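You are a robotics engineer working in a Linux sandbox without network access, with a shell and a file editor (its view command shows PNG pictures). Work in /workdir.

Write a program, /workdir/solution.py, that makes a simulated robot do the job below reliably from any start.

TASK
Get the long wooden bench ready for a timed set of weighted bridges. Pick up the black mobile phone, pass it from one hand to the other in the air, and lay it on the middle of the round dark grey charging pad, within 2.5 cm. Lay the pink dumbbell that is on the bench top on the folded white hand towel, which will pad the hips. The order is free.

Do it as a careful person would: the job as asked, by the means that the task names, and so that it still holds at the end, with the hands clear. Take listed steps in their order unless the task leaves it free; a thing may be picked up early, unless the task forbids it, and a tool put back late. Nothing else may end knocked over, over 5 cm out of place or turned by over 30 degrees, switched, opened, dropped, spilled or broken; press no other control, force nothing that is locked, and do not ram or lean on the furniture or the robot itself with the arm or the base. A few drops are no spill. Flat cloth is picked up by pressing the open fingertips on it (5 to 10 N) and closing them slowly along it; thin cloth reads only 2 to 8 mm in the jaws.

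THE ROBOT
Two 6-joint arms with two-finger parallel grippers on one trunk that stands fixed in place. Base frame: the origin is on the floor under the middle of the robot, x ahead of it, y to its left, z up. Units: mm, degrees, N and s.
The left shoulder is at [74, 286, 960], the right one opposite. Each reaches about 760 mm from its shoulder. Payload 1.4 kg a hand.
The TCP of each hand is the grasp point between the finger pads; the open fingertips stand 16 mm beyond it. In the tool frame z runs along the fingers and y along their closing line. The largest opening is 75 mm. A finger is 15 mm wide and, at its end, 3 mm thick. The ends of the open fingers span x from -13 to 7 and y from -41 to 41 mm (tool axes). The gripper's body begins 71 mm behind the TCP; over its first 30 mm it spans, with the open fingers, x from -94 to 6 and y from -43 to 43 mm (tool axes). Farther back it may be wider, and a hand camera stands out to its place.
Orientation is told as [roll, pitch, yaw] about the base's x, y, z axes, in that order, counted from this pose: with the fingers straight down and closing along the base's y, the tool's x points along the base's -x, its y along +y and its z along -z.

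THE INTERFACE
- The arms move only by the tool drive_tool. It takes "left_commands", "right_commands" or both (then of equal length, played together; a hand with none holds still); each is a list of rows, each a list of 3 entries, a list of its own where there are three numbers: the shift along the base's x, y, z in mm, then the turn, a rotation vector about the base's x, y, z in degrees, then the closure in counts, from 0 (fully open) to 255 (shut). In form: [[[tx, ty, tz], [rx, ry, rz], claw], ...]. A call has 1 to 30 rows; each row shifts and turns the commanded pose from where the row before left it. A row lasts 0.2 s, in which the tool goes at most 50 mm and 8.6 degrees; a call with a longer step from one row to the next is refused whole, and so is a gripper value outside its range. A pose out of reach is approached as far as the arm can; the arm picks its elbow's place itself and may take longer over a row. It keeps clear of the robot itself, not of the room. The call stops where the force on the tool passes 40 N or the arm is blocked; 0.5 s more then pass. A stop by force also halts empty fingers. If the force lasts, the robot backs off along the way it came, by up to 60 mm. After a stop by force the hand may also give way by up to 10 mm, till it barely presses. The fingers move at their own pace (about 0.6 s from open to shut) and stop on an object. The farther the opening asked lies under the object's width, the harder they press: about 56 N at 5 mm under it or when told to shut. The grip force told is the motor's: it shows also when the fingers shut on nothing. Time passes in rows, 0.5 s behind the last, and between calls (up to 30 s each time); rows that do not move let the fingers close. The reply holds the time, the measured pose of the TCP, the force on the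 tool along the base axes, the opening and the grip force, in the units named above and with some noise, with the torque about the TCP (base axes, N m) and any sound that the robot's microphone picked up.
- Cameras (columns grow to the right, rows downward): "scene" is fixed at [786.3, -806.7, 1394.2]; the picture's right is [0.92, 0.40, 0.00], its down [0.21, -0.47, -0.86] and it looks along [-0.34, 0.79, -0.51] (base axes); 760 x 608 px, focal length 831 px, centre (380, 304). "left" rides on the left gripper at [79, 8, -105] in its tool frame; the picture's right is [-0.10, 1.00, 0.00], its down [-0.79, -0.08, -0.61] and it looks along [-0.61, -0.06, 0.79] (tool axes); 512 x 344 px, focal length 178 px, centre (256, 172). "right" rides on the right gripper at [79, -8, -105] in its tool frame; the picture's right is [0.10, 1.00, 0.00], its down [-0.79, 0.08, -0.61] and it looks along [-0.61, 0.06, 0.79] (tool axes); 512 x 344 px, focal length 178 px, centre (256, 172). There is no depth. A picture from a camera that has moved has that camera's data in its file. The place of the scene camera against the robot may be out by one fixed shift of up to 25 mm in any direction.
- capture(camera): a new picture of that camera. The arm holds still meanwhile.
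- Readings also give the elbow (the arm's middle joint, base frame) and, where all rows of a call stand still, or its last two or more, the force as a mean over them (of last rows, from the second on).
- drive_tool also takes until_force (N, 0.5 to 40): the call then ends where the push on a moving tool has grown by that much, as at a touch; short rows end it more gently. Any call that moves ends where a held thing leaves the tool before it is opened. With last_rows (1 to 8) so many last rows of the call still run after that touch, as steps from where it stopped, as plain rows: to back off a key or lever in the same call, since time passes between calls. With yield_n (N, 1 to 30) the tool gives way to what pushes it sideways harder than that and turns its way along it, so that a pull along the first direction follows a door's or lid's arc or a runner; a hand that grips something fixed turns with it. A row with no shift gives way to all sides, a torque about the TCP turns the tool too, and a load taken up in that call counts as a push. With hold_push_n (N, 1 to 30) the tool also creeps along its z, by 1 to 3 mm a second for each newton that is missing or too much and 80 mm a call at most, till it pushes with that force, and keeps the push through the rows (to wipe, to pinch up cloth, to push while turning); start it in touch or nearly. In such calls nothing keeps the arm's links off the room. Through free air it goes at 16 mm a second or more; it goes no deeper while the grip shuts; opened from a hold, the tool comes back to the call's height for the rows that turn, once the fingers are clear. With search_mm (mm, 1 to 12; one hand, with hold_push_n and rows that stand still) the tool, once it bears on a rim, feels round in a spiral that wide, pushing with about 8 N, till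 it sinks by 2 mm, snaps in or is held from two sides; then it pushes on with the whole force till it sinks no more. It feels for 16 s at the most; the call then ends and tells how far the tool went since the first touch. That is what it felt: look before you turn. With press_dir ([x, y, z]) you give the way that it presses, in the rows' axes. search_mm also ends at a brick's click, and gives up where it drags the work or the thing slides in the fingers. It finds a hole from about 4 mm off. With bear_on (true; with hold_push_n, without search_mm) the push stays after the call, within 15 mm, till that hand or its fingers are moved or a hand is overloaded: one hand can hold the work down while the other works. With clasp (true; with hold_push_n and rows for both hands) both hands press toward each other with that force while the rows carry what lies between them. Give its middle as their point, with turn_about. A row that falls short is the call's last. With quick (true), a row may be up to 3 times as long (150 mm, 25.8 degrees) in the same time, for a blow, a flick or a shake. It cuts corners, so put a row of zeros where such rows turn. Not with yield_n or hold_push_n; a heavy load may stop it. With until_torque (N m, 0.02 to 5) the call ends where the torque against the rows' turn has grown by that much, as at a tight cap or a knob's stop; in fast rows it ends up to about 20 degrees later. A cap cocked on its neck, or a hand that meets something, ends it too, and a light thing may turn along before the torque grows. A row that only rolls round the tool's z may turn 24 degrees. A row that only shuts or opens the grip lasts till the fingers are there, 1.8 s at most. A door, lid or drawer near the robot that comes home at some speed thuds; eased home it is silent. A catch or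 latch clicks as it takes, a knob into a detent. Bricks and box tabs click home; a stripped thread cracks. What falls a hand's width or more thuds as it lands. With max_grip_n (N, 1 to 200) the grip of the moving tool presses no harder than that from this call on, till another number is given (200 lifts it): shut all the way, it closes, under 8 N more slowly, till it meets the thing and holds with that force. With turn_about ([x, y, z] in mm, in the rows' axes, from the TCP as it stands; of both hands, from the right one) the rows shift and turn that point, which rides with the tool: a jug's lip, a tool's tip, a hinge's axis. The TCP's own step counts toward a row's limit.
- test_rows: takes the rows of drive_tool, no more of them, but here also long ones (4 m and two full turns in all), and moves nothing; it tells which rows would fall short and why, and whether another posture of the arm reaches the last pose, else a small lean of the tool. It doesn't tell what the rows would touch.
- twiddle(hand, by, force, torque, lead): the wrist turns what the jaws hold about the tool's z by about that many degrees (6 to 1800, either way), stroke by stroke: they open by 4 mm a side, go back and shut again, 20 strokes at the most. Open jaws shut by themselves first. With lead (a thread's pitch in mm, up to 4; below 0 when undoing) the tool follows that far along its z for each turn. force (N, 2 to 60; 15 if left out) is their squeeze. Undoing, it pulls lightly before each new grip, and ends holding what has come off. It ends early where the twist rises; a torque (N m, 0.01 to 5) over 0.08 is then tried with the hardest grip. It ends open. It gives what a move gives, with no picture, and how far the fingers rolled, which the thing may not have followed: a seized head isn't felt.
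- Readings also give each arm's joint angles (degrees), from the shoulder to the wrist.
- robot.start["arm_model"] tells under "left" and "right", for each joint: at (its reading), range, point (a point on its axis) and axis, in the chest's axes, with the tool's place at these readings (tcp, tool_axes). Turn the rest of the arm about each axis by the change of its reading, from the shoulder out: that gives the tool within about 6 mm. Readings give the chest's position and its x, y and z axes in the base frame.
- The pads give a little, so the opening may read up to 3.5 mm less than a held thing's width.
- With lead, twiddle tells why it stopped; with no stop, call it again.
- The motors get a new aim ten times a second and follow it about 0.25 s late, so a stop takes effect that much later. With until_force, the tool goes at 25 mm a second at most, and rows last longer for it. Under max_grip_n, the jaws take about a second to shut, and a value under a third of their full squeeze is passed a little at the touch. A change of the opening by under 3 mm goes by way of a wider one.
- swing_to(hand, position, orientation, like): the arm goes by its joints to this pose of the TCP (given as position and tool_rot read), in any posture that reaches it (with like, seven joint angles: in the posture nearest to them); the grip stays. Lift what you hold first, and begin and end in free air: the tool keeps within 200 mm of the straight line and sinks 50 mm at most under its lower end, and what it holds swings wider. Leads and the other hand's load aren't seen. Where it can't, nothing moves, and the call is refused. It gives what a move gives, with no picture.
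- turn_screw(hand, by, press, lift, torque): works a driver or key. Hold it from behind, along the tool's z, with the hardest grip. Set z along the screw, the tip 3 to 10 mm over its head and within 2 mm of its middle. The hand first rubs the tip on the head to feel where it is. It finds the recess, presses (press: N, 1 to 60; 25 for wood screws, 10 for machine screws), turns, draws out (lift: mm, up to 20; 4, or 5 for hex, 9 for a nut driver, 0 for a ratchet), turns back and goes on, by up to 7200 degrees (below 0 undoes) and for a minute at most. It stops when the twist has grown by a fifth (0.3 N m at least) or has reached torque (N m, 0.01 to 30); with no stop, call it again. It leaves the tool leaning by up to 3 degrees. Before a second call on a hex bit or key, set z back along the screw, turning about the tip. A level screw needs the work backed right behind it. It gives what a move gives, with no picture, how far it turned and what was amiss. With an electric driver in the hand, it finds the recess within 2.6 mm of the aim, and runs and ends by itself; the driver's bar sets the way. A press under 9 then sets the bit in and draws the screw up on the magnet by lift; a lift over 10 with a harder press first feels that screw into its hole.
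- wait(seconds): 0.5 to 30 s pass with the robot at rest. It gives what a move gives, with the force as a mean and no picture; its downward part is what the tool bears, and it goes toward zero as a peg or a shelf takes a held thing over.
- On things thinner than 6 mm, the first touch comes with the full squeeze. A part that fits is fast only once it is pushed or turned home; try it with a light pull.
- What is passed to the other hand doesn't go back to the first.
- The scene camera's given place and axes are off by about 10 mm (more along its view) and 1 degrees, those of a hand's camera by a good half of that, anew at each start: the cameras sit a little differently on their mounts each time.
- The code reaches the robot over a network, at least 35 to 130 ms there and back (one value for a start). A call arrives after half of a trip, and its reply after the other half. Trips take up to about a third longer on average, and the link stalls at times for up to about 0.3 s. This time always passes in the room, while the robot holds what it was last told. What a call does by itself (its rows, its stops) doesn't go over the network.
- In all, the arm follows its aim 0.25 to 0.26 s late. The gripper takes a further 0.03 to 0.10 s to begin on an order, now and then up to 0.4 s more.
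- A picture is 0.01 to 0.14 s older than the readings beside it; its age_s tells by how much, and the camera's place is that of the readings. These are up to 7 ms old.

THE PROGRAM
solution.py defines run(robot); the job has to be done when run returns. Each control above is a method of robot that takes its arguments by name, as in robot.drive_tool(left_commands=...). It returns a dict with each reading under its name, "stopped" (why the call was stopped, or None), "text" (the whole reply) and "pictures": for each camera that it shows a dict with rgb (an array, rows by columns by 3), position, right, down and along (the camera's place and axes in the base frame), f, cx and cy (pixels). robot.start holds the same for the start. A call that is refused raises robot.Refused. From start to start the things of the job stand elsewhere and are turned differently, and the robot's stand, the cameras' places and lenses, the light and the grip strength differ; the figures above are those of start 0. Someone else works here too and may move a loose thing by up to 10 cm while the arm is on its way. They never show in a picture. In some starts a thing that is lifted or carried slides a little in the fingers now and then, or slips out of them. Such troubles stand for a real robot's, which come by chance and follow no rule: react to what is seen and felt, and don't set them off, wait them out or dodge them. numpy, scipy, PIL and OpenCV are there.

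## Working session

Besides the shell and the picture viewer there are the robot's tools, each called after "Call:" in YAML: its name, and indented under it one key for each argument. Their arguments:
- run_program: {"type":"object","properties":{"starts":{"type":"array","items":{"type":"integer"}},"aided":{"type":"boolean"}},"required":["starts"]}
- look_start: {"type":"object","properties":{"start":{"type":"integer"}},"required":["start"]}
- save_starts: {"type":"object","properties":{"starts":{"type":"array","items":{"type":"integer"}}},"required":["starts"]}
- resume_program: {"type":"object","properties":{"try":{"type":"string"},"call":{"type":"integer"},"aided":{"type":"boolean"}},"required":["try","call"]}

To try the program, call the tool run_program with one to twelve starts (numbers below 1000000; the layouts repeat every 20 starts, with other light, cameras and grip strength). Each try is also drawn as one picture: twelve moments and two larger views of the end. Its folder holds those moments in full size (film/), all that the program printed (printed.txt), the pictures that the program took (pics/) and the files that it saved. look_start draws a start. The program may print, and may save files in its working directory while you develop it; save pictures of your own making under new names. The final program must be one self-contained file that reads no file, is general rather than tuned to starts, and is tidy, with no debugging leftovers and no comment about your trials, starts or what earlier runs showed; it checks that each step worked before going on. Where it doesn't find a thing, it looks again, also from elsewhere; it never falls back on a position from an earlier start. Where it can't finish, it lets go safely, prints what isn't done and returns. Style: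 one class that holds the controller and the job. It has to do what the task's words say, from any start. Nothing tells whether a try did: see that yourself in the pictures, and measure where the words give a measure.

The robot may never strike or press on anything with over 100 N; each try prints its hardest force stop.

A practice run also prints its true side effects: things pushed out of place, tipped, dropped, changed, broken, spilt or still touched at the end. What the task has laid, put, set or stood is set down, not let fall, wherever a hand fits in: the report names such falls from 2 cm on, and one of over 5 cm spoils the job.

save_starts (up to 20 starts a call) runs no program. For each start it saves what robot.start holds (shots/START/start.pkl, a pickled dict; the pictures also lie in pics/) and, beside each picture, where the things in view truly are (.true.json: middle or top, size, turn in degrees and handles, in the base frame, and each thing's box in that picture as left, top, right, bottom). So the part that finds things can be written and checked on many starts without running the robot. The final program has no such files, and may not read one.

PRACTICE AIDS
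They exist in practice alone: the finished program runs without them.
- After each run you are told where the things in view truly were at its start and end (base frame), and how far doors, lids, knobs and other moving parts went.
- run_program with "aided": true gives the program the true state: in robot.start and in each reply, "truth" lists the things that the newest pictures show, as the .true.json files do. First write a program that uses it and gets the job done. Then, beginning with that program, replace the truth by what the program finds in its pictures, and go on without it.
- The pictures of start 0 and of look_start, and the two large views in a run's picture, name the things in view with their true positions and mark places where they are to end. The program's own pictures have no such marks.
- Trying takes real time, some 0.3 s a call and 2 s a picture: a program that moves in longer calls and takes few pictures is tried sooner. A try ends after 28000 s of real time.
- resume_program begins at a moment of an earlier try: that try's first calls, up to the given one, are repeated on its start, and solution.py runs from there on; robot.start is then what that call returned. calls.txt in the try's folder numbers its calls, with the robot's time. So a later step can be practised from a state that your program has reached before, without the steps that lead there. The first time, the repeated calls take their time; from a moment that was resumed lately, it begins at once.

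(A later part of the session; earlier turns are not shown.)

```bash
cd /workdir; cat dev/p4.py
```

```text
# ---------------------------------------------------------------- the job

OPEN, SHUT = 0, 255
OTHER = {"left": "right", "right": "left"}
HALF_TURN = make_pose(yaw=180)
GRIP_WIDTHS = {"phone": (61, 70), "dumbbell": (24, 42)}
CARRY_Z = {"phone": BENCH_Z + 80, "dumbbell": BENCH_Z + 105}
# Where the hand stops to look on its way to a grasp, from the grasp and in the thing's axes.
STAND_OFFS = {"phone": [(-40, 0, 78), (-12, 0, 40), (0, 0, 17), (0, 0, 0)],
              "dumbbell": [(-60, 0, 125), (-25, 0, 75), (0, 0, 52)]}
# How far a fit may stray from a level thing at its known height (x, y, z in mm; turns in degrees).
SCENE_SPREAD = np.array([1e3, 1e3, 12, 1, 1, 1e3])
HAND_SPREAD = np.array([1e3, 1e3, 15, 5, 5, 1e3])
HELD_SPREAD = np.array([1e3, 1e3, 15, 10, 10, 1e3])
PAD_TOLERANCE = 14.0
TOWEL_TOLERANCE = 60.0


def phone_grasp(along, lean, depth=0.0):
    """Across the phone's width, `along` its length from its middle, with the fingertips `depth` under its back."""
    grasp = tool_pose((along, 0, 0), 0, lean)
    grasp[2, 3] = -carry(grasp, HAND_POINTS[:4])[:, 2].min() - 5 - depth
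    return grasp


def giving_grasps():
    """Grasps that leave one end of the phone to the other hand, each with a cost."""
    return [(cost, phone_grasp(along, lean)) for cost, along, lean in
            [(0.0, -50, 32), (0.3, -50, 38), (0.8, -52, 44), (1.0, -50, 27), (2.0, 48, -25)]]


def laying_grasps(depth):
    """Grasps by the phone's near end that lean far enough to reach a distant pad, each with a cost."""
    return [((lean - 39) * 0.15, phone_grasp(-54, lean, depth)) for lean in (39, 42, 45, 48)]


def shifting_grasps():
    return [(abs(lean - 15) * 0.02, phone_grasp(along, lean))
            for along, lean in [(0, -15), (0, 0), (-10, 15), (-30, 25), (-50, 35), (-52, 45)]]


def dumbbell_grasps():
    """Grasps round the handle's middle: leaning along it, and rolled about it as far as the fingertips allow."""
    grasps = []
    for lean, roll in itertools.product((-5, 8, 20, 30, 40), (0, -10, 10, -20, 20)):
        grasp = make_pose(roll=roll) @ tool_pose((0, 0, 0), 0, lean)
        grasp[:3, 3] = -grasp[:3, 2] * max(0.0, -24 - carry(grasp, HAND_POINTS[:4])[:, 2].min())
        grasps.append((0.06 * abs(lean - 20) + 0.1 * abs(roll) + (lean < 0), grasp))
    return grasps


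def distance(a, b):
    return float(np.linalg.norm((a[:3, 3] - b[:3, 3])[:2]))


def facing(pose, like):
    """Of the pose and its half turn, the one that points the way of `like`."""
    return pose if pose[:3, 0] @ like[:3, 0] >= 0 else pose @ HALF_TURN


class BenchJob:
    """Controller and job. A step that fails raises RuntimeError; the job then makes things safe and looks again."""

    def __init__(self, robot):
        self.robot = robot
        self.readings = robot.start
        self.claws = {hand: OPEN for hand in SIDE}
        self.finger_pictures = {hand: [] for hand in SIDE}
        self.mounts = {hand: nominal_mount(hand) for hand in SIDE}
        self.scene_shift = np.zeros(3)
        self.things = {}
        self.first_places = {}
        self.held = {}
        self.receiver = None
        for hand in SIDE:
            self.calibrate(hand, robot.start["pictures"][hand])

    # ------------------------------------------------------------ moving

    def tool(self, hand):
        roll, pitch, yaw = self.readings[hand + "_tool_rot"]
        return make_pose(self.readings[hand + "_position"], yaw, pitch, roll) @ FINGERS_DOWN

    def play(self, hand, steps, **options):
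        for first in range(0, len(steps), 30):
            rows = [[step[:3].tolist(), step[3:].tolist(), self.claws[hand]] for step in steps[first:first + 30]]
            self.readings = self.robot.drive_tool(**{hand + "_commands": rows}, **options)
            log_move(self.readings, hand, np.sum(steps[first:first + 30], axis=0))  # DEV
            if self.readings["stopped"]:
                raise RuntimeError(f"the {hand} hand was stopped: {self.readings['stopped']}")

    def follow(self, hand, poses, speed):
        """Through the poses at up to `speed` mm a row, starting and ending gently."""
        poses = [self.tool(hand)] + poses
        legs = [step_between(a, b) for a, b in zip(poses, poses[1:])]
        lengths = [max(np.linalg.norm(leg[:3]) / speed, np.linalg.norm(leg[3:]) / min(speed / 4, 7), 1e-6)
                   for leg in legs]
        ends = np.cumsum(lengths)
        count = int(np.ceil(ends[-1]))
        shares = np.ones(count) if count < 3 else np.r_[0.4, np.ones(count - 1), 0.6, 0.25]
        stops = [poses[0]]
        for at in np.cumsum(shares) * ends[-1] / shares.sum():
            leg = min(np.searchsorted(ends, at), len(legs) - 1)
            stops.append(nudged(poses[leg], legs[leg] * (1 - (ends[leg] - at) / lengths[leg])))
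        self.play(hand, [step_between(a, b) for a, b in zip(stops, stops[1:])])

    def settle(self, hand, goal, within=(2.0, 2.0, 2.0), tries=4, speed=16):
        """Straight to the goal, making up for what the soft joints leave; `within` is in mm along, across and up."""
        axes = make_pose(yaw=yaw_of(goal))[:3, :3]
        for _ in range(tries):
            error = step_between(self.tool(hand), goal)
            if np.all(np.abs(error[:3] @ axes) < within) and np.linalg.norm(error[3:]) < 1.0:
                return
            self.follow(hand, [goal], speed)

    def rise(self, hand, height, speed=16):
        lack = height - self.tool(hand)[2, 3]
        if lack > 8:
            self.follow(hand, [nudged(self.tool(hand), lack * UP)], speed)

    def travel(self, hand, goal):
        """Up to the goal's height if it is lower, then round to the goal."""
        self.rise(hand, min(goal[2, 3], BENCH_Z + 110))
        self.follow(hand, arc(hand, self.tool(hand), goal), 22 if hand in self.held else 40)

    def park(self, hand, heading=48.0, radius=270.0):
        goal = make_pose(arm_base(hand), heading * SIDE[hand]) @ tool_pose((radius, 0, 25), 0, 10)
        if np.linalg.norm(step_between(self.tool(hand), goal)[:3]) > 25:
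            self.travel(hand, goal)

    def set_claw(self, hand, claw):
        self.claws[hand] = claw
        self.play(hand, [np.zeros(6)] * 2)

    def grips(self, hand, name):
        low, high = GRIP_WIDTHS[name]
        return low < self.readings[hand + "_width"] < high and self.readings[hand + "_grasp_force"] > 8

    def let_go(self, hand):
        self.set_claw(hand, OPEN)
        self.held.pop(hand, None)
        if self.readings[hand + "_width"] < 72:
            raise RuntimeError(f"the {hand} hand does not open")

    def touch_down(self, hand, lowest, step):
        """Lowers the hand in steps until it no longer follows them or is down at `lowest`."""
        heights = [self.tool(hand)[2, 3]]
        while heights[-1] > lowest and not (len(heights) > 3 and heights[-3] - heights[-1] < 0.6 * step):
            self.play(hand, [np.r_[-step * UP, 0, 0, 0]])
            heights.append(self.tool(hand)[2, 3])

    # ------------------------------------------------------------ looking

    def calibrate(self, hand, picture):
        pictures = self.finger_pictures[hand]
        if len(pictures) < 3 and self.readings[hand + "_width"] > 74:
            pictures.append(picture)
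            mount, fit = calibrate_mount(hand, pictures)
            log("mount", hand, round(fit, 2), step_between(nominal_mount(hand), mount))  # DEV
            if fit > 0.55:
                self.mounts[hand] = mount

    def hand_view(self, hand):
        """A new picture of the hand's camera, with the hand's own parts blanked out."""
        picture = self.robot.capture(camera=hand)["pictures"][hand]
        self.calibrate(hand, picture)
        tool = self.tool(hand)
        view = make_view(picture, tool @ self.mounts[hand])
        for line in finger_outlines(hand, self.readings[hand + "_width"]):
            blank_out(view, project(view, carry(tool, line)), margin=1)
        blank_body(view, tool, box((-94, 7), (-62, 62), (-58, -80)))
        return view

    def see(self, hand, name, expected, spread=HAND_SPREAD, radius=170):
        """The thing's pose as the hand's camera shows it, pointing the way that is expected."""
        view = self.hand_view(hand)
        if name == "phone":
            pose = find_phone(view, expected, spread)
        else:
            pose = find_solid(view, name, expected, radius, spread, least_seen=0.4)
        log_seen(self, hand, name, pose)  # DEV
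        if pose is None:
            raise RuntimeError(f"the {hand} hand does not see the {name}")
        return facing(pose, expected)

    def rest_height(self, name, position):
        """The height of the thing's middle when it lies at this place."""
        for support, thickness in (("towel", 20.0), ("pad", 10.0)):
            if name in CARRY_Z and support in self.things:
                local = carry(np.linalg.inv(self.things[support]), position)
                if np.all(np.abs(local[:2]) < HALF_SIZES[support][:2]):
                    return REST_Z[name] + thickness
        return REST_Z[name]

    def note(self, name, pose):
        self.things[name] = make_pose([*pose[:2, 3], self.rest_height(name, pose[:3, 3])], yaw_of(pose))
        self.first_places.setdefault(name, self.things[name][:3, 3])

    def find_all(self, view, names, spread, around, radius):
        """Notes those of the named things that the view shows, and returns their names."""
        found = {}
        for name in sorted(names, key=("phone", "dumbbell", "pad", "towel").index):
            expected = make_pose([*around, REST_Z[name] + 5 * (name in CARRY_Z)])
            if name == "phone":
                pose = find_phone(view, expected, spread)
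            elif name == "towel":
                pose = find_towel(view, expected[:3, 3], radius)
            else:
                pose = find_solid(view, name, expected, radius, spread, least_seen=0.35)
            if pose is not None:
                found[name] = pose
                for part in {"phone": PHONE, "dumbbell": DUMBBELL}.get(name, []):
                    blank_body(view, pose, part)
        eye = view["pose"][:3, 3]
        for name, pose in reversed(found.items()):
            sight, height = pose[:3, 3] - eye, REST_Z[name] + 5
            for _ in range(2):
                pose[:3, 3] = eye + sight * (height - eye[2]) / sight[2]
                height = self.rest_height(name, pose[:3, 3])
            self.note(name, pose)
        log("found", {name: np.r_[self.things[name][:3, 3], yaw_of(self.things[name])] for name in found})  # DEV
        return set(found)

    def scene_survey(self, picture=None):
        view = make_view(picture or self.robot.capture(camera="scene")["pictures"]["scene"])
        view["pose"][:3, 3] += self.scene_shift
        return self.find_all(view, REST_Z, SCENE_SPREAD, (450, 80), 600)

    def survey(self, needed):
        """Finds the needed things anew: with the scene camera, with the arms elsewhere, then with the hands."""
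        missing = set(needed)
        for heading, radius in ((48, 270), (75, 260), (15, 250)):
            for hand in SIDE:
                self.park(hand, heading, radius)
            missing -= self.scene_survey()
            if not missing:
                return
        for hand, heading, radius in itertools.product(SIDE, (-35, 0, -65, 25), (330,)):
            self.park(OTHER[hand])
            self.park(hand, heading, radius)
            missing -= self.find_all(self.hand_view(hand), missing, HAND_SPREAD, self.tool(hand)[:2, 3], 450)
            if not missing:
                return
        raise RuntimeError("the " + " and the ".join(sorted(missing)) + " can't be found")

    # ------------------------------------------------------------ planning

    def obstacles(self, *without):
        return [(pose, HALF_SIZES[name]) for name, pose in self.things.items() if name not in without]

    def approach_cost(self, hand, name, thing, grasp, boxes):
        return pose_cost(hand, [thing @ nudged(grasp, np.array(off, float))
                                for off in [(0, 0, 0)] + STAND_OFFS[name][:-1]], boxes)

    def pick_options(self, hand, name, grasps, thing=None):
        """(cost, hand, the thing's pose facing as the hand does, grasp) for each feasible way to pick it up."""
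        thing = self.things[name] if thing is None else thing
        boxes = self.obstacles(name, *(("pad",) if thing[2, 3] > REST_Z[name] + 5 else ()))
        options = [(cost + self.approach_cost(hand, name, pose, grasp, boxes), hand, pose, grasp)
                   for pose in (thing, thing @ HALF_TURN) for cost, grasp in grasps]
        return sorted((option for option in options if np.isfinite(option[0])), key=lambda option: option[0])

    def free_spots(self, name):
        """Places on the bench between the things, where this one can lie clear of the others."""
        corners = np.array([place[:2] for place in self.first_places.values()], np.float32)
        hull = cv2.convexHull(corners)
        places = places_around(np.r_[corners.mean(0), 0], 420, 35, [REST_Z[name]])
        room = HALF_SIZES[name][0] + 12
        return [place for place in places if cv2.pointPolygonTest(hull, tuple(place[:2]), True) > -10
                and clearance(place[None], self.obstacles(name)) > room]

    def plan_dumbbell_drop(self, hand, grasp):
        """(cost, pose) for the dumbbell: as near the towel's middle as the hand gets, else on the way there."""
        towel = self.things["towel"]
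        body = np.vstack(DUMBBELL[1:])
        boxes = self.obstacles("dumbbell", "towel")
        load = carry(np.linalg.inv(grasp), box((-89, 89), (-35, 35), (-30, 30)))

        def options(places, extra):
            for place, yaw in itertools.product(places, range(-180, 180, 15)):
                goal = make_pose(place, yaw)
                overhang = (np.abs(carry(np.linalg.inv(towel) @ goal, body)[:, :2]) - TOWEL[0][-1, :2]).max()
                if extra or overhang < -15:
                    cost = pose_cost(hand, [goal @ grasp, nudged(goal, 55 * UP) @ grasp], boxes, load)
                    twist = abs(wrap(yaw - bearing(hand, place)))
                    yield cost + extra + 0.05 * distance(goal, towel) + 0.02 * max(overhang + 70, 0) + 0.003 * twist, goal

        height = [REST_Z["dumbbell"] + 20]
        return (cheapest(options(places_around(towel[:3, 3], 30, 30, height), 0))
                or cheapest(options(places_around(towel[:3, 3], 160, 40, height), 0))
                or cheapest(options(self.free_spots("dumbbell"), 20)))

    def plan_dumbbell(self):
        """(cost, hand, pose, grasp) of the best way to pick the dumbbell up for the towel, or None."""
        options = []
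        for hand in SIDE:
            for cost, _, pose, grasp in self.pick_options(hand, "dumbbell", dumbbell_grasps())[:5]:
                drop = self.plan_dumbbell_drop(hand, grasp)
                if drop and distance(drop[1], self.things["towel"]) < distance(pose, self.things["towel"]) - 20:
< truncated lines 301-319 >
...an[0], grasp) for cost, grasp, plan in plans if plan]

    def plan_meeting(self, giver, giving, taking):
        """(cost, pose, turn): the phone's pose for the pass as the giver holds it, and its turn for the taker."""
        turn = HALF_TURN if giving[0, 3] < 0 else np.eye(4)
        boxes = self.obstacles("phone")
        middle = (self.first_places["phone"] + self.things["pad"][:3, 3]) / 2
        options = []
        for place in self.free_spots("phone") + [self.things["phone"][:3, 3]]:
            for yaw in range(-180, 180, 12):
                pose = make_pose([*place[:2], CARRY_Z["phone"]], yaw)
                cost = pose_cost(giver, [pose @ giving], boxes)
                if np.isfinite(cost):
                    cost += self.approach_cost(OTHER[giver], "phone", pose @ turn, taking, boxes)
                    toward_taker = -(pose @ turn)[1, 0] * SIDE[OTHER[giver]]
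                    options.append((cost + 0.004 * np.linalg.norm((place - middle)[:2])
                                    + 10 * max(0.9 - toward_taker, 0), pose, turn))
        return cheapest(options)

    def plan_shift(self, hand, grasps):
        """(cost, hand, pose, grasp, goal) to lay the phone where `hand` can pick it up by one of these grasps."""
        goals = []
        for place in self.free_spots("phone"):
            for turn in (-40, -20, 0, 20, 40):
                goal = make_pose(place, bearing(hand, place) + turn)
                goals += [(option[0], goal) for option in self.pick_options(hand, "phone", grasps, goal)[:1]]
        goals = sorted(goals, key=lambda goal: goal[0])[:40]
        boxes = self.obstacles("phone")
        for mover in (hand, OTHER[hand]):
            plan = cheapest((cost + then + pose_cost(mover, [way @ grasp, nudged(way, 70 * UP) @ grasp], boxes)
                             + 0.004 * distance(way, pose), mover, pose, grasp, way)
                            for cost, _, pose, grasp in self.pick_options(mover, "phone", shifting_grasps())[:4]
                            for then, goal in goals for way in (goal, goal @ HALF_TURN))
            if plan:
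                return plan
        return None

    # ------------------------------------------------------------ picking up and setting down

    def home_in(self, hand, name, thing, grasp, spread=HAND_SPREAD):
        """Steers the open hand from stand-off to stand-off by its camera; returns the thing's pose as last seen."""
        within = np.array([3.0, 1.2, 2.0] if name == "phone" else [4.0, 4.0, 4.0])
        for stand_off in STAND_OFFS[name][1:]:
            aim = nudged(grasp, np.array(stand_off, float))
            for _ in range(3):
                self.settle(hand, thing @ aim, 0.7 * within)
                seen = self.see(hand, name, thing, spread)
                if name == "dumbbell":
                    seen = make_pose(seen[:3, 3], yaw_of(seen))
                jump, thing = np.linalg.norm(seen[:3, 3] - thing[:3, 3]), seen
                if jump > 12:
                    raise RuntimeError(f"the {name} has moved")
                error = np.abs(step_between(np.linalg.inv(thing) @ self.tool(hand), aim))
                if np.all(error[:3] < within * (1 + stand_off[2] / 40)) and error[3:].max() < 2:
                    break
            else:
                if np.any(error[:3] > 3 * within):
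                    raise RuntimeError(f"the {hand} hand does not get into line with the {name}")
        return thing

    def close_on(self, hand, name, thing):
        self.set_claw(hand, SHUT)
        if not self.grips(hand, name):
            self.set_claw(hand, OPEN)
            raise RuntimeError(f"the {hand} hand missed the {name}")
        self.held[hand] = name, np.linalg.inv(self.tool(hand)) @ thing

    def check_hold(self, hand):
        """Makes sure that the hand still has its load; returns the hand's pose in the load's frame."""
        name, in_hand = self.held[hand]
        if not self.grips(hand, name):
            raise RuntimeError(f"the {name} has slipped out of the {hand} hand")
        if name == "phone":
            seen = self.see(hand, name, self.tool(hand) @ in_hand, HELD_SPREAD)
            self.held[hand] = name, np.linalg.inv(self.tool(hand)) @ seen
        return np.linalg.inv(self.held[hand][1])

    def pick_up(self, name, planner):
        """Plans, looks at the thing from above, plans anew with that, and lifts it. Returns the plan."""
        plan = planner()
        for look in range(4):
            if plan is None:
                raise RuntimeError(f"no hand can get at the {name}")
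            log("plan", name, round(plan[0], 1), plan[1], describe(plan[3]))  # DEV
            _, hand, pose, grasp = plan[:4]
            self.park(OTHER[hand])
            self.travel(hand, pose @ nudged(grasp, np.array(STAND_OFFS[name][0], float)))
            seen = self.see(hand, name, pose)
            if look == 0:
                self.correct_scene(seen[:3, 3] - pose[:3, 3])
            self.note(name, seen)
            if look and distance(seen, pose) < 10:
                break
            plan = planner()
        else:
            raise RuntimeError(f"the {name} does not lie still")
        if name == "dumbbell":
            seen = make_pose(seen[:3, 3], yaw_of(seen))
        seen = self.home_in(hand, name, seen, grasp)
        if name == "dumbbell":
            self.settle(hand, seen @ grasp, (3, 3, 2.5), tries=3, speed=12)
        self.close_on(hand, name, seen)
        self.note(name, seen)
        self.rise(hand, CARRY_Z[name] + grasp[2, 3], speed=10)
        self.check_hold(hand)
        return plan

    def correct_scene(self, error):
        """Moves all that the scene camera showed by its error, as a hand's camera has measured it on one thing."""
        shift = error * [1, 1, 0]
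        if np.linalg.norm(self.scene_shift + shift) < 70:
            self.scene_shift += shift
            self.things = {name: nudged(pose, shift) for name, pose in self.things.items()}
            self.first_places = {name: place + shift for name, place in self.first_places.items()}

    def set_down(self, hand, goal):
        """Carries the load over the goal, lowers it until it rests, lets go and lifts the hand clear."""
        name = self.held[hand][0]
        self.travel(hand, make_pose([*goal[:2, 3], CARRY_Z[name]], yaw_of(goal)) @ np.linalg.inv(self.held[hand][1]))
        grasp = self.check_hold(hand)
        self.settle(hand, nudged(goal, 22 * UP) @ grasp, (5, 5, 5), tries=2, speed=10)
        self.touch_down(hand, (goal @ grasp)[2, 3] - 35, 5.0)
        self.let_go(hand)
        self.rise(hand, BENCH_Z + 130, speed=12)

    # ------------------------------------------------------------ the dumbbell

    def dumbbell_step(self):
        """True if the dumbbell lies on the towel; otherwise moves it there, or nearer."""
        self.survey({"dumbbell", "towel"})
        ends = carry(np.linalg.inv(self.things["towel"]) @ self.things["dumbbell"], np.vstack(DUMBBELL[1:]))
        on_towel = np.all(np.abs(ends[:, :2]) < TOWEL[0][-1, :2])
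        if on_towel and (distance(self.things["dumbbell"], self.things["towel"]) < TOWEL_TOLERANCE
                         or self.plan_dumbbell() is None):
            return True
        _, hand, _, grasp = self.pick_up("dumbbell", self.plan_dumbbell)
        self.set_down(hand, self.plan_dumbbell_drop(hand, grasp)[1])
        return False

    # ------------------------------------------------------------ the phone

    def plan_phone(self):
        """(cost, hand, pose, grasp, next): next is "lay", "pass", or a pose on the bench to shift the phone to."""
        layings = {hand: self.laying_options(hand, 0) for hand in SIDE}
        if self.receiver and layings[self.receiver]:
            for option in self.pick_options(self.receiver, "phone", layings[self.receiver]):
                return *option, "lay"
            shift = self.plan_shift(self.receiver, layings[self.receiver])
            if shift and shift[1] == self.receiver:
                return shift
        givers = [OTHER[hand] for hand in SIDE if layings[hand]]
        passes = []
        for giver in givers:
            laying_cost, taking = cheapest(layings[OTHER[giver]])
            for cost, _, pose, grasp in self.pick_options(giver, "phone", giving_grasps()):
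                meeting = self.plan_meeting(giver, grasp, taking)
                if meeting:
                    passes.append((cost + laying_cost + meeting[0], giver, pose, grasp, "pass"))
                    break
        return cheapest(passes) or cheapest(filter(None, (self.plan_shift(giver, giving_grasps()) for giver in givers)))

    def pass_phone(self, giver):
        taker = OTHER[giver]
        giving = np.linalg.inv(self.held[giver][1])
        choice = cheapest(self.laying_options(taker, 3))
        meeting = choice and self.plan_meeting(giver, giving, choice[1])
        if not meeting:
            raise RuntimeError("the hands can't meet")
        (_, pose, turn), taking = meeting, choice[1]
        log("meeting", round(meeting[0], 1), pose[:3, 3], yaw_of(pose), describe(taking))  # DEV
        self.travel(giver, pose @ giving)
        giving = self.check_hold(giver)
        expected = self.tool(giver) @ self.held[giver][1] @ turn
        gap = carry(turn @ giving, HAND_POINTS)[:, 0].min() - carry(taking, HAND_POINTS)[:, 0].max()
        log("gap", gap)  # DEV
        if gap < 4:
            raise RuntimeError("the phone has slid, and the other hand has no room")
        self.travel(taker, expected @ nudged(taking, np.array(STAND_OFFS["phone"][0], float)))
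        seen = self.home_in(taker, "phone", self.see(taker, "phone", expected, HELD_SPREAD), taking, HELD_SPREAD)
        self.close_on(taker, "phone", seen)
        self.let_go(giver)
        away = -self.tool(giver)[:3, 2] + UP
        self.follow(giver, [nudged(self.tool(giver), 30 * away)], 10)
        self.check_hold(taker)
        self.receiver = taker
        self.park(giver)

    def see_pad(self, hand, expected):
        """The poses of the pad and of the hand in the held phone's frame, both from one picture."""
        if not self.grips(hand, "phone"):
            raise RuntimeError(f"the phone has slipped out of the {hand} hand")
        view = self.hand_view(hand)
        phone = self.tool(hand) @ self.held[hand][1]
        seen = find_phone(view, phone, HELD_SPREAD)
        log_seen(self, hand, "phone", seen)  # DEV
        if seen is not None:
            phone = facing(seen, phone)
            self.held[hand] = "phone", np.linalg.inv(self.tool(hand)) @ phone
        blank_body(view, phone, PHONE[0])
        pad = find_solid(view, "pad", expected, 170, HAND_SPREAD, least_seen=0.45)
        log_seen(self, hand, "pad", pad)  # DEV
        return pad, np.linalg.inv(self.held[hand][1])

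    def lay_phone(self, hand):
        pad, grasp = self.things["pad"], np.linalg.inv(self.held[hand][1])
        stand_offs = [(-45, 0, 75), (-15, 0, 55), (0, 0, 32)]
        stage = 0
        for _ in range(10):
            plan = self.plan_laying(hand, grasp)
            if plan is None:
                raise RuntimeError(f"the {hand} hand can't get the phone onto the pad")
            offset = np.linalg.inv(self.things["pad"]) @ plan[1]
            goal = facing(pad, self.things["pad"]) @ offset
            if stage == len(stand_offs):
                break
            hover = goal @ nudged(grasp, np.array(stand_offs[stage], float))
            if stage == 0:
                self.travel(hand, hover)
            else:
                self.settle(hand, hover, (4, 4, 4), tries=2, speed=12)
            seen, grasp = self.see_pad(hand, pad)
            if seen is None:
                raise RuntimeError(f"the {hand} hand does not see the pad")
            stage = stage + 1 if distance(seen, pad) < 12 else 0
            pad = seen
            self.note("pad", pad)
        else:
            raise RuntimeError("the pad does not lie still")
        self.settle(hand, nudged(goal, 9 * UP) @ grasp, (3, 3, 3), tries=3, speed=10)
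        self.touch_down(hand, (goal @ grasp)[2, 3] - 8, 3.0)
        self.let_go(hand)
        self.rise(hand, BENCH_Z + 100, speed=10)

    def phone_step(self):
        """True if the phone has been passed and lies on the pad; otherwise does the next thing toward that."""
        self.survey({"phone", "pad"})
        if self.receiver and distance(self.things["phone"], self.things["pad"]) < PAD_TOLERANCE:
            return True
        _, hand, _, _, then = self.pick_up("phone", self.plan_phone)
        if not isinstance(then, str):
            self.set_down(hand, then)
            return False
        if then == "pass":
            self.pass_phone(hand)
        self.lay_phone(self.receiver)
        return False

    # ------------------------------------------------------------ the whole

    def make_safe(self):
        """Gets the empty hands clear, and sets down on a free spot whatever is still held."""
        for hand in sorted(SIDE, key=lambda hand: hand in self.held and self.grips(hand, self.held[hand][0])):
            if hand in self.held and self.grips(hand, self.held[hand][0]):
                name, in_hand = self.held[hand]
                now, grasp = self.tool(hand) @ in_hand, np.linalg.inv(in_hand)
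                goals = [make_pose(place, yaw_of(now) + turn) for turn in range(-90, 91, 30)
                         for place in self.free_spots(name) + [self.things[name][:3, 3]]]
                plan = cheapest((pose_cost(hand, [goal @ grasp], self.obstacles(name)) + 0.01 * distance(goal, now),
                                 goal) for goal in goals)
                self.set_down(hand, plan[1] if plan else facing(self.things[name], now))
            else:
                self.let_go(hand)
                self.rise(hand, max(self.tool(hand)[2, 3] + 40, BENCH_Z + 110), speed=10)
            self.park(hand)

    def repeat(self, step, tries):
        for _ in range(tries):
            try:
                if step():
                    return True
            except (RuntimeError, self.robot.Refused) as trouble:
                print(f"Trouble: {trouble}.")
                for _ in range(4):
                    try:
                        self.make_safe()
                        break
                    except (RuntimeError, self.robot.Refused) as trouble:
                        print(f"Trouble while clearing up: {trouble}.")
        return False

    def run(self):
        self.scene_survey(self.robot.start["pictures"]["scene"])
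        done = {"the dumbbell is not on the towel": self.repeat(self.dumbbell_step, 8),
                "the phone is not passed and laid on the pad": self.repeat(self.phone_step, 9)}
        for hand in SIDE:
            self.park(hand)
        print("Done." if all(done.values()) else "Not done: " + "; ".join(k for k, ok in done.items() if not ok) + ".")


def run(robot):
    start_log()  # DEV
    BenchJob(robot).run()
```

```bash
cd /workdir; sed -n 296,322p dev/p4.py; cat dev/tile.py dev/common.py dev/test_plan.py
```

```text
        options = []
        for hand in SIDE:
            for cost, _, pose, grasp in self.pick_options(hand, "dumbbell", dumbbell_grasps())[:5]:
                drop = self.plan_dumbbell_drop(hand, grasp)
                if drop and distance(drop[1], self.things["towel"]) < distance(pose, self.things["towel"]) - 20:
                    options.append((cost + drop[0], hand, pose, grasp))
        return cheapest(options)

    def plan_laying(self, hand, grasp):
        """(cost, pose) for the phone on the pad; a little short of the pad's middle if the arm is too short."""
        pad = self.things["pad"][:3, 3]
        boxes = self.obstacles("phone", "pad")
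        load = carry(np.linalg.inv(grasp), PHONE[0])
        options = []
        for turn, short in itertools.product(range(-60, 61, 5), (0, 5, 10)):
            goal = make_pose(pad + 10 * UP, bearing(hand, pad) + turn) @ make_pose((-short, 0, 0))
            cost = pose_cost(hand, [goal @ grasp, nudged(goal, 30 * UP) @ grasp], boxes, load)
            options.append((cost + 0.01 * abs(turn) + 0.4 * short, goal))
        return cheapest(options)

    def laying_options(self, hand, depth):
        """The laying grasps with which this hand gets the phone onto the pad, each with its whole cost."""
        plans = [(cost, grasp, self.plan_laying(hand, grasp)) for cost, grasp in laying_grasps(depth)]
        return [(cost + plan[0], grasp) for cost, grasp, plan in plans if plan]

    def plan_meeting(self, giver, giving, taking):
        """(cost, pose, turn): the phone's pose for the pass as the giver holds it, and its turn for the taker."""
import sys, cv2, numpy as np, glob
# usage: tile.py out cols scale files...
out,cols,sc=sys.argv[1],int(sys.argv[2]),float(sys.argv[3])
ims=[]
for f in sys.argv[4:]:
    crop=None
    if '@' in f: f,c=f.split('@'); crop=[int(x) for x in c.split(',')]
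    im=cv2.imread(f)
    if crop: im=im[crop[1]:crop[3],crop[0]:crop[2]]
    im=cv2.resize(im,None,fx=sc,fy=sc,interpolation=cv2.INTER_CUBIC if sc>1 else cv2.INTER_AREA)
    cv2.putText(im,f.split('/')[-1][:-4],(4,14),0,.5,(0,255,0),1); ims.append(im)
h=max(i.shape[0] for i in ims);w=max(i.shape[1] for i in ims)
ims=[np.pad(i,((0,h-i.shape[0]),(0,w-i.shape[1]),(0,0))) for i in ims]
while len(ims)%cols: ims.append(np.zeros_like(ims[0]))
cv2.imwrite(out,np.vstack([np.hstack(ims[k:k+cols]) for k in range(0,len(ims),cols)]),[1,92])
import pickle, json, numpy as np, cv2
np.set_printoptions(precision=2,suppress=True,linewidth=200)
def start(s): return pickle.load(open(f'/workdir/shots/{s}/start.pkl','rb'))
def truth(s,cam='scene'):
    o={}
    for x in json.load(open(f'/workdir/shots/{s}/pics/000_{cam}.true.json'))['things']: o.setdefault(x['name'],x)
    return o
def loadpic(path):
    c=json.load(open(path[:-4]+'.json')); c={k:(np.array(v) if isinstance(v,list) else v) for k,v in c.items()}
    c['rgb']=cv2.imread(path)[:,:,::-1].copy(); return c
def proj(c,P):
    d=np.asarray(P,float)-c['position']; z=d@c['along']
    return np.stack([c['cx']+c['f']*(d@c['right'])/z,c['cy']+c['f']*(d@c['down'])/z],-1)
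def ortho(c,centre,yaw,z,hw,hh,res):
    xs=(np.arange(int(2*hw*res))+.5)/res-hw; ys=hh-(np.arange(int(2*hh*res))+.5)/res
    X,Y=np.meshgrid(xs,ys);a=np.radians(yaw)
    P=np.stack([centre[0]+X*np.cos(a)-Y*np.sin(a),centre[1]+X*np.sin(a)+Y*np.cos(a),np.full_like(X,z)],-1)
    uv=(proj(c,P)-.5).astype(np.float32)
    return cv2.remap(c['rgb'],uv[...,0],uv[...,1],cv2.INTER_CUBIC)
import sys,time
from common import *
import sol
from sol import *
def job_for(s):
    t=truth(s);j=BenchJob.__new__(BenchJob);j.things={};j.first_places={};j.receiver=None;j.held={}
    yaw=t['charging pad']['yaw']
    for n,k in [('towel','hand towel'),('pad','charging pad'),('phone','mobile phone'),('dumbbell','dumbbell')]:
        j.note(n,make_pose(t[k].get('centre') or t[k]['top'],t[k].get('yaw',yaw)))
    return j
if __name__=='__main__':
  for s in map(int,sys.argv[1:] or range(20)):
    j=job_for(s);t0=time.time()
    p=j.plan_dumbbell();line=f'{s:2d} '
    if p:
        d=j.plan_dumbbell_drop(p[1],p[3]);line+=f'db {p[1]:5s} {p[0]:4.1f} lean/roll {describe(p[3])[[4,3]].round()} off {distance(d[1],j.things["towel"]):3.0f} yaw {yaw_of(d[1]):4.0f}'
        j.note('dumbbell',d[1])
    line+=f' {time.time()-t0:.0f}s |';t0=time.time()
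    p=j.plan_phone()
    if p:
        line+=f' {p[1]} {p[0]:4.1f} {describe(p[3])[[0,4]].round()} {p[4] if isinstance(p[4],str) else "shift"}'
        if isinstance(p[4],str):
            c=cheapest(j.laying_options(OTHER[p[1]],3));m=j.plan_meeting(p[1],p[3],c[1]);l=j.plan_laying(OTHER[p[1]],c[1])
            line+=f' meet {m[0]:.1f} {m[1][:2,3].round()} {yaw_of(m[1]):.0f} lay {l[0]:.1f} lean {-describe(c[1])[4]:.0f} turn {yaw_of(l[1])-bearing(OTHER[p[1]],j.things["pad"][:3,3]):.0f} short {distance(l[1],j.things["pad"]):.0f} gap {carry(m[2] @ p[3], HAND_POINTS)[:, 0].min() - carry(c[1], HAND_POINTS)[:, 0].max():.0f}'
    print(line,f'{time.time()-t0:.0f}s',flush=True)
```

Call:
run_program:
  starts: [0]

```text
start 0: the program ran to its end; ended at 507 s after 328 calls; force stops 0; side effects: none; picture: runs/007_start0/film.png
truly, at the start (base frame, mm): mobile phone middle [443.0, -282.0, 785.0], turned 0.0 degrees; charging pad top [630.0, -80.0, 790.0], turned 0.0 degrees; dumbbell middle [335.0, -137.0, 810.0], turned -110.0 degrees; hand towel middle [560.0, 220.0, 791.0]; phone start key middle [496.0, -296.0, 790.0], slid to -0.0 (shut 0.0, open 1.0); phone reset key middle [496.0, -268.0, 790.0], slid to -0.0 (shut 0.0, open 1.0); trainer plunger middle [610.0, -530.0, 833.0], slid to -0.0 (shut 0.0, open 15.0); finger press trainer middle [610.0, -530.0, 797.0], turned 0.0 degrees; left bench drawer middle [503.0, 100.0, 649.0], slid to 0.0 (shut 0.0, open 360.0); middle bench drawer middle [503.0, -430.0, 649.0], slid to 0.0 (shut 0.0, open 360.0); timer dial middle [640.0, -370.0, 855.0], turned to -0.0 degrees (shut -45.0, open 45.0); charging pad middle [630.0, -80.0, 785.0], turned 0.0 degrees
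truly, at the end (base frame, mm): mobile phone middle [648.0, -89.0, 795.0], turned 161.0 degrees; charging pad top [632.0, -82.0, 790.0], turned 0.0 degrees; dumbbell middle [568.0, 255.0, 823.0], turned -61.0 degrees; hand towel middle [560.0, 220.0, 791.0]; finger press trainer middle [610.0, -530.0, 797.0], turned 0.0 degrees; middle bench drawer middle [503.0, -430.0, 649.0], slid to 0.0 (shut 0.0, open 360.0); timer dial middle [640.0, -370.0, 855.0], turned to -0.0 degrees (shut -45.0, open 45.0)
truly, parts that move: phone start key slides from 0 (shut) to 1 (open) mm: -0 at the start, -0 to -0 on the way, -0 at the end; phone reset key slides from 0 (shut) to 1 (open) mm: -0 at the start, -0 to -0 on the way, -0 at the end; trainer plunger slides from 0 (shut) to 15 (open) mm: -0 at the start, -0 to -0 on the way, -0 at the end; left bench drawer slides from 0 (shut) to 360 (open) mm: 0 at the start, 0 to 0 on the way, 0 at the end; middle bench drawer slides from 0 (shut) to 360 (open) mm: 0 at the start, 0 to 0 on the way, 0 at the end; timer dial turns from -45 (shut) to 45 (open) degrees: -0 at the start, -0 to -0 on the way, -0 at the end; timer start key slides from 0 (shut) to 2 (open) mm: -0 at the start, -0 to -0 on the way, -0 at the end; timer reset key slides from 0 (shut) to 2 (open) mm: -0 at the start, -0 to -0 on the way, -0 at the end
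Done.
```

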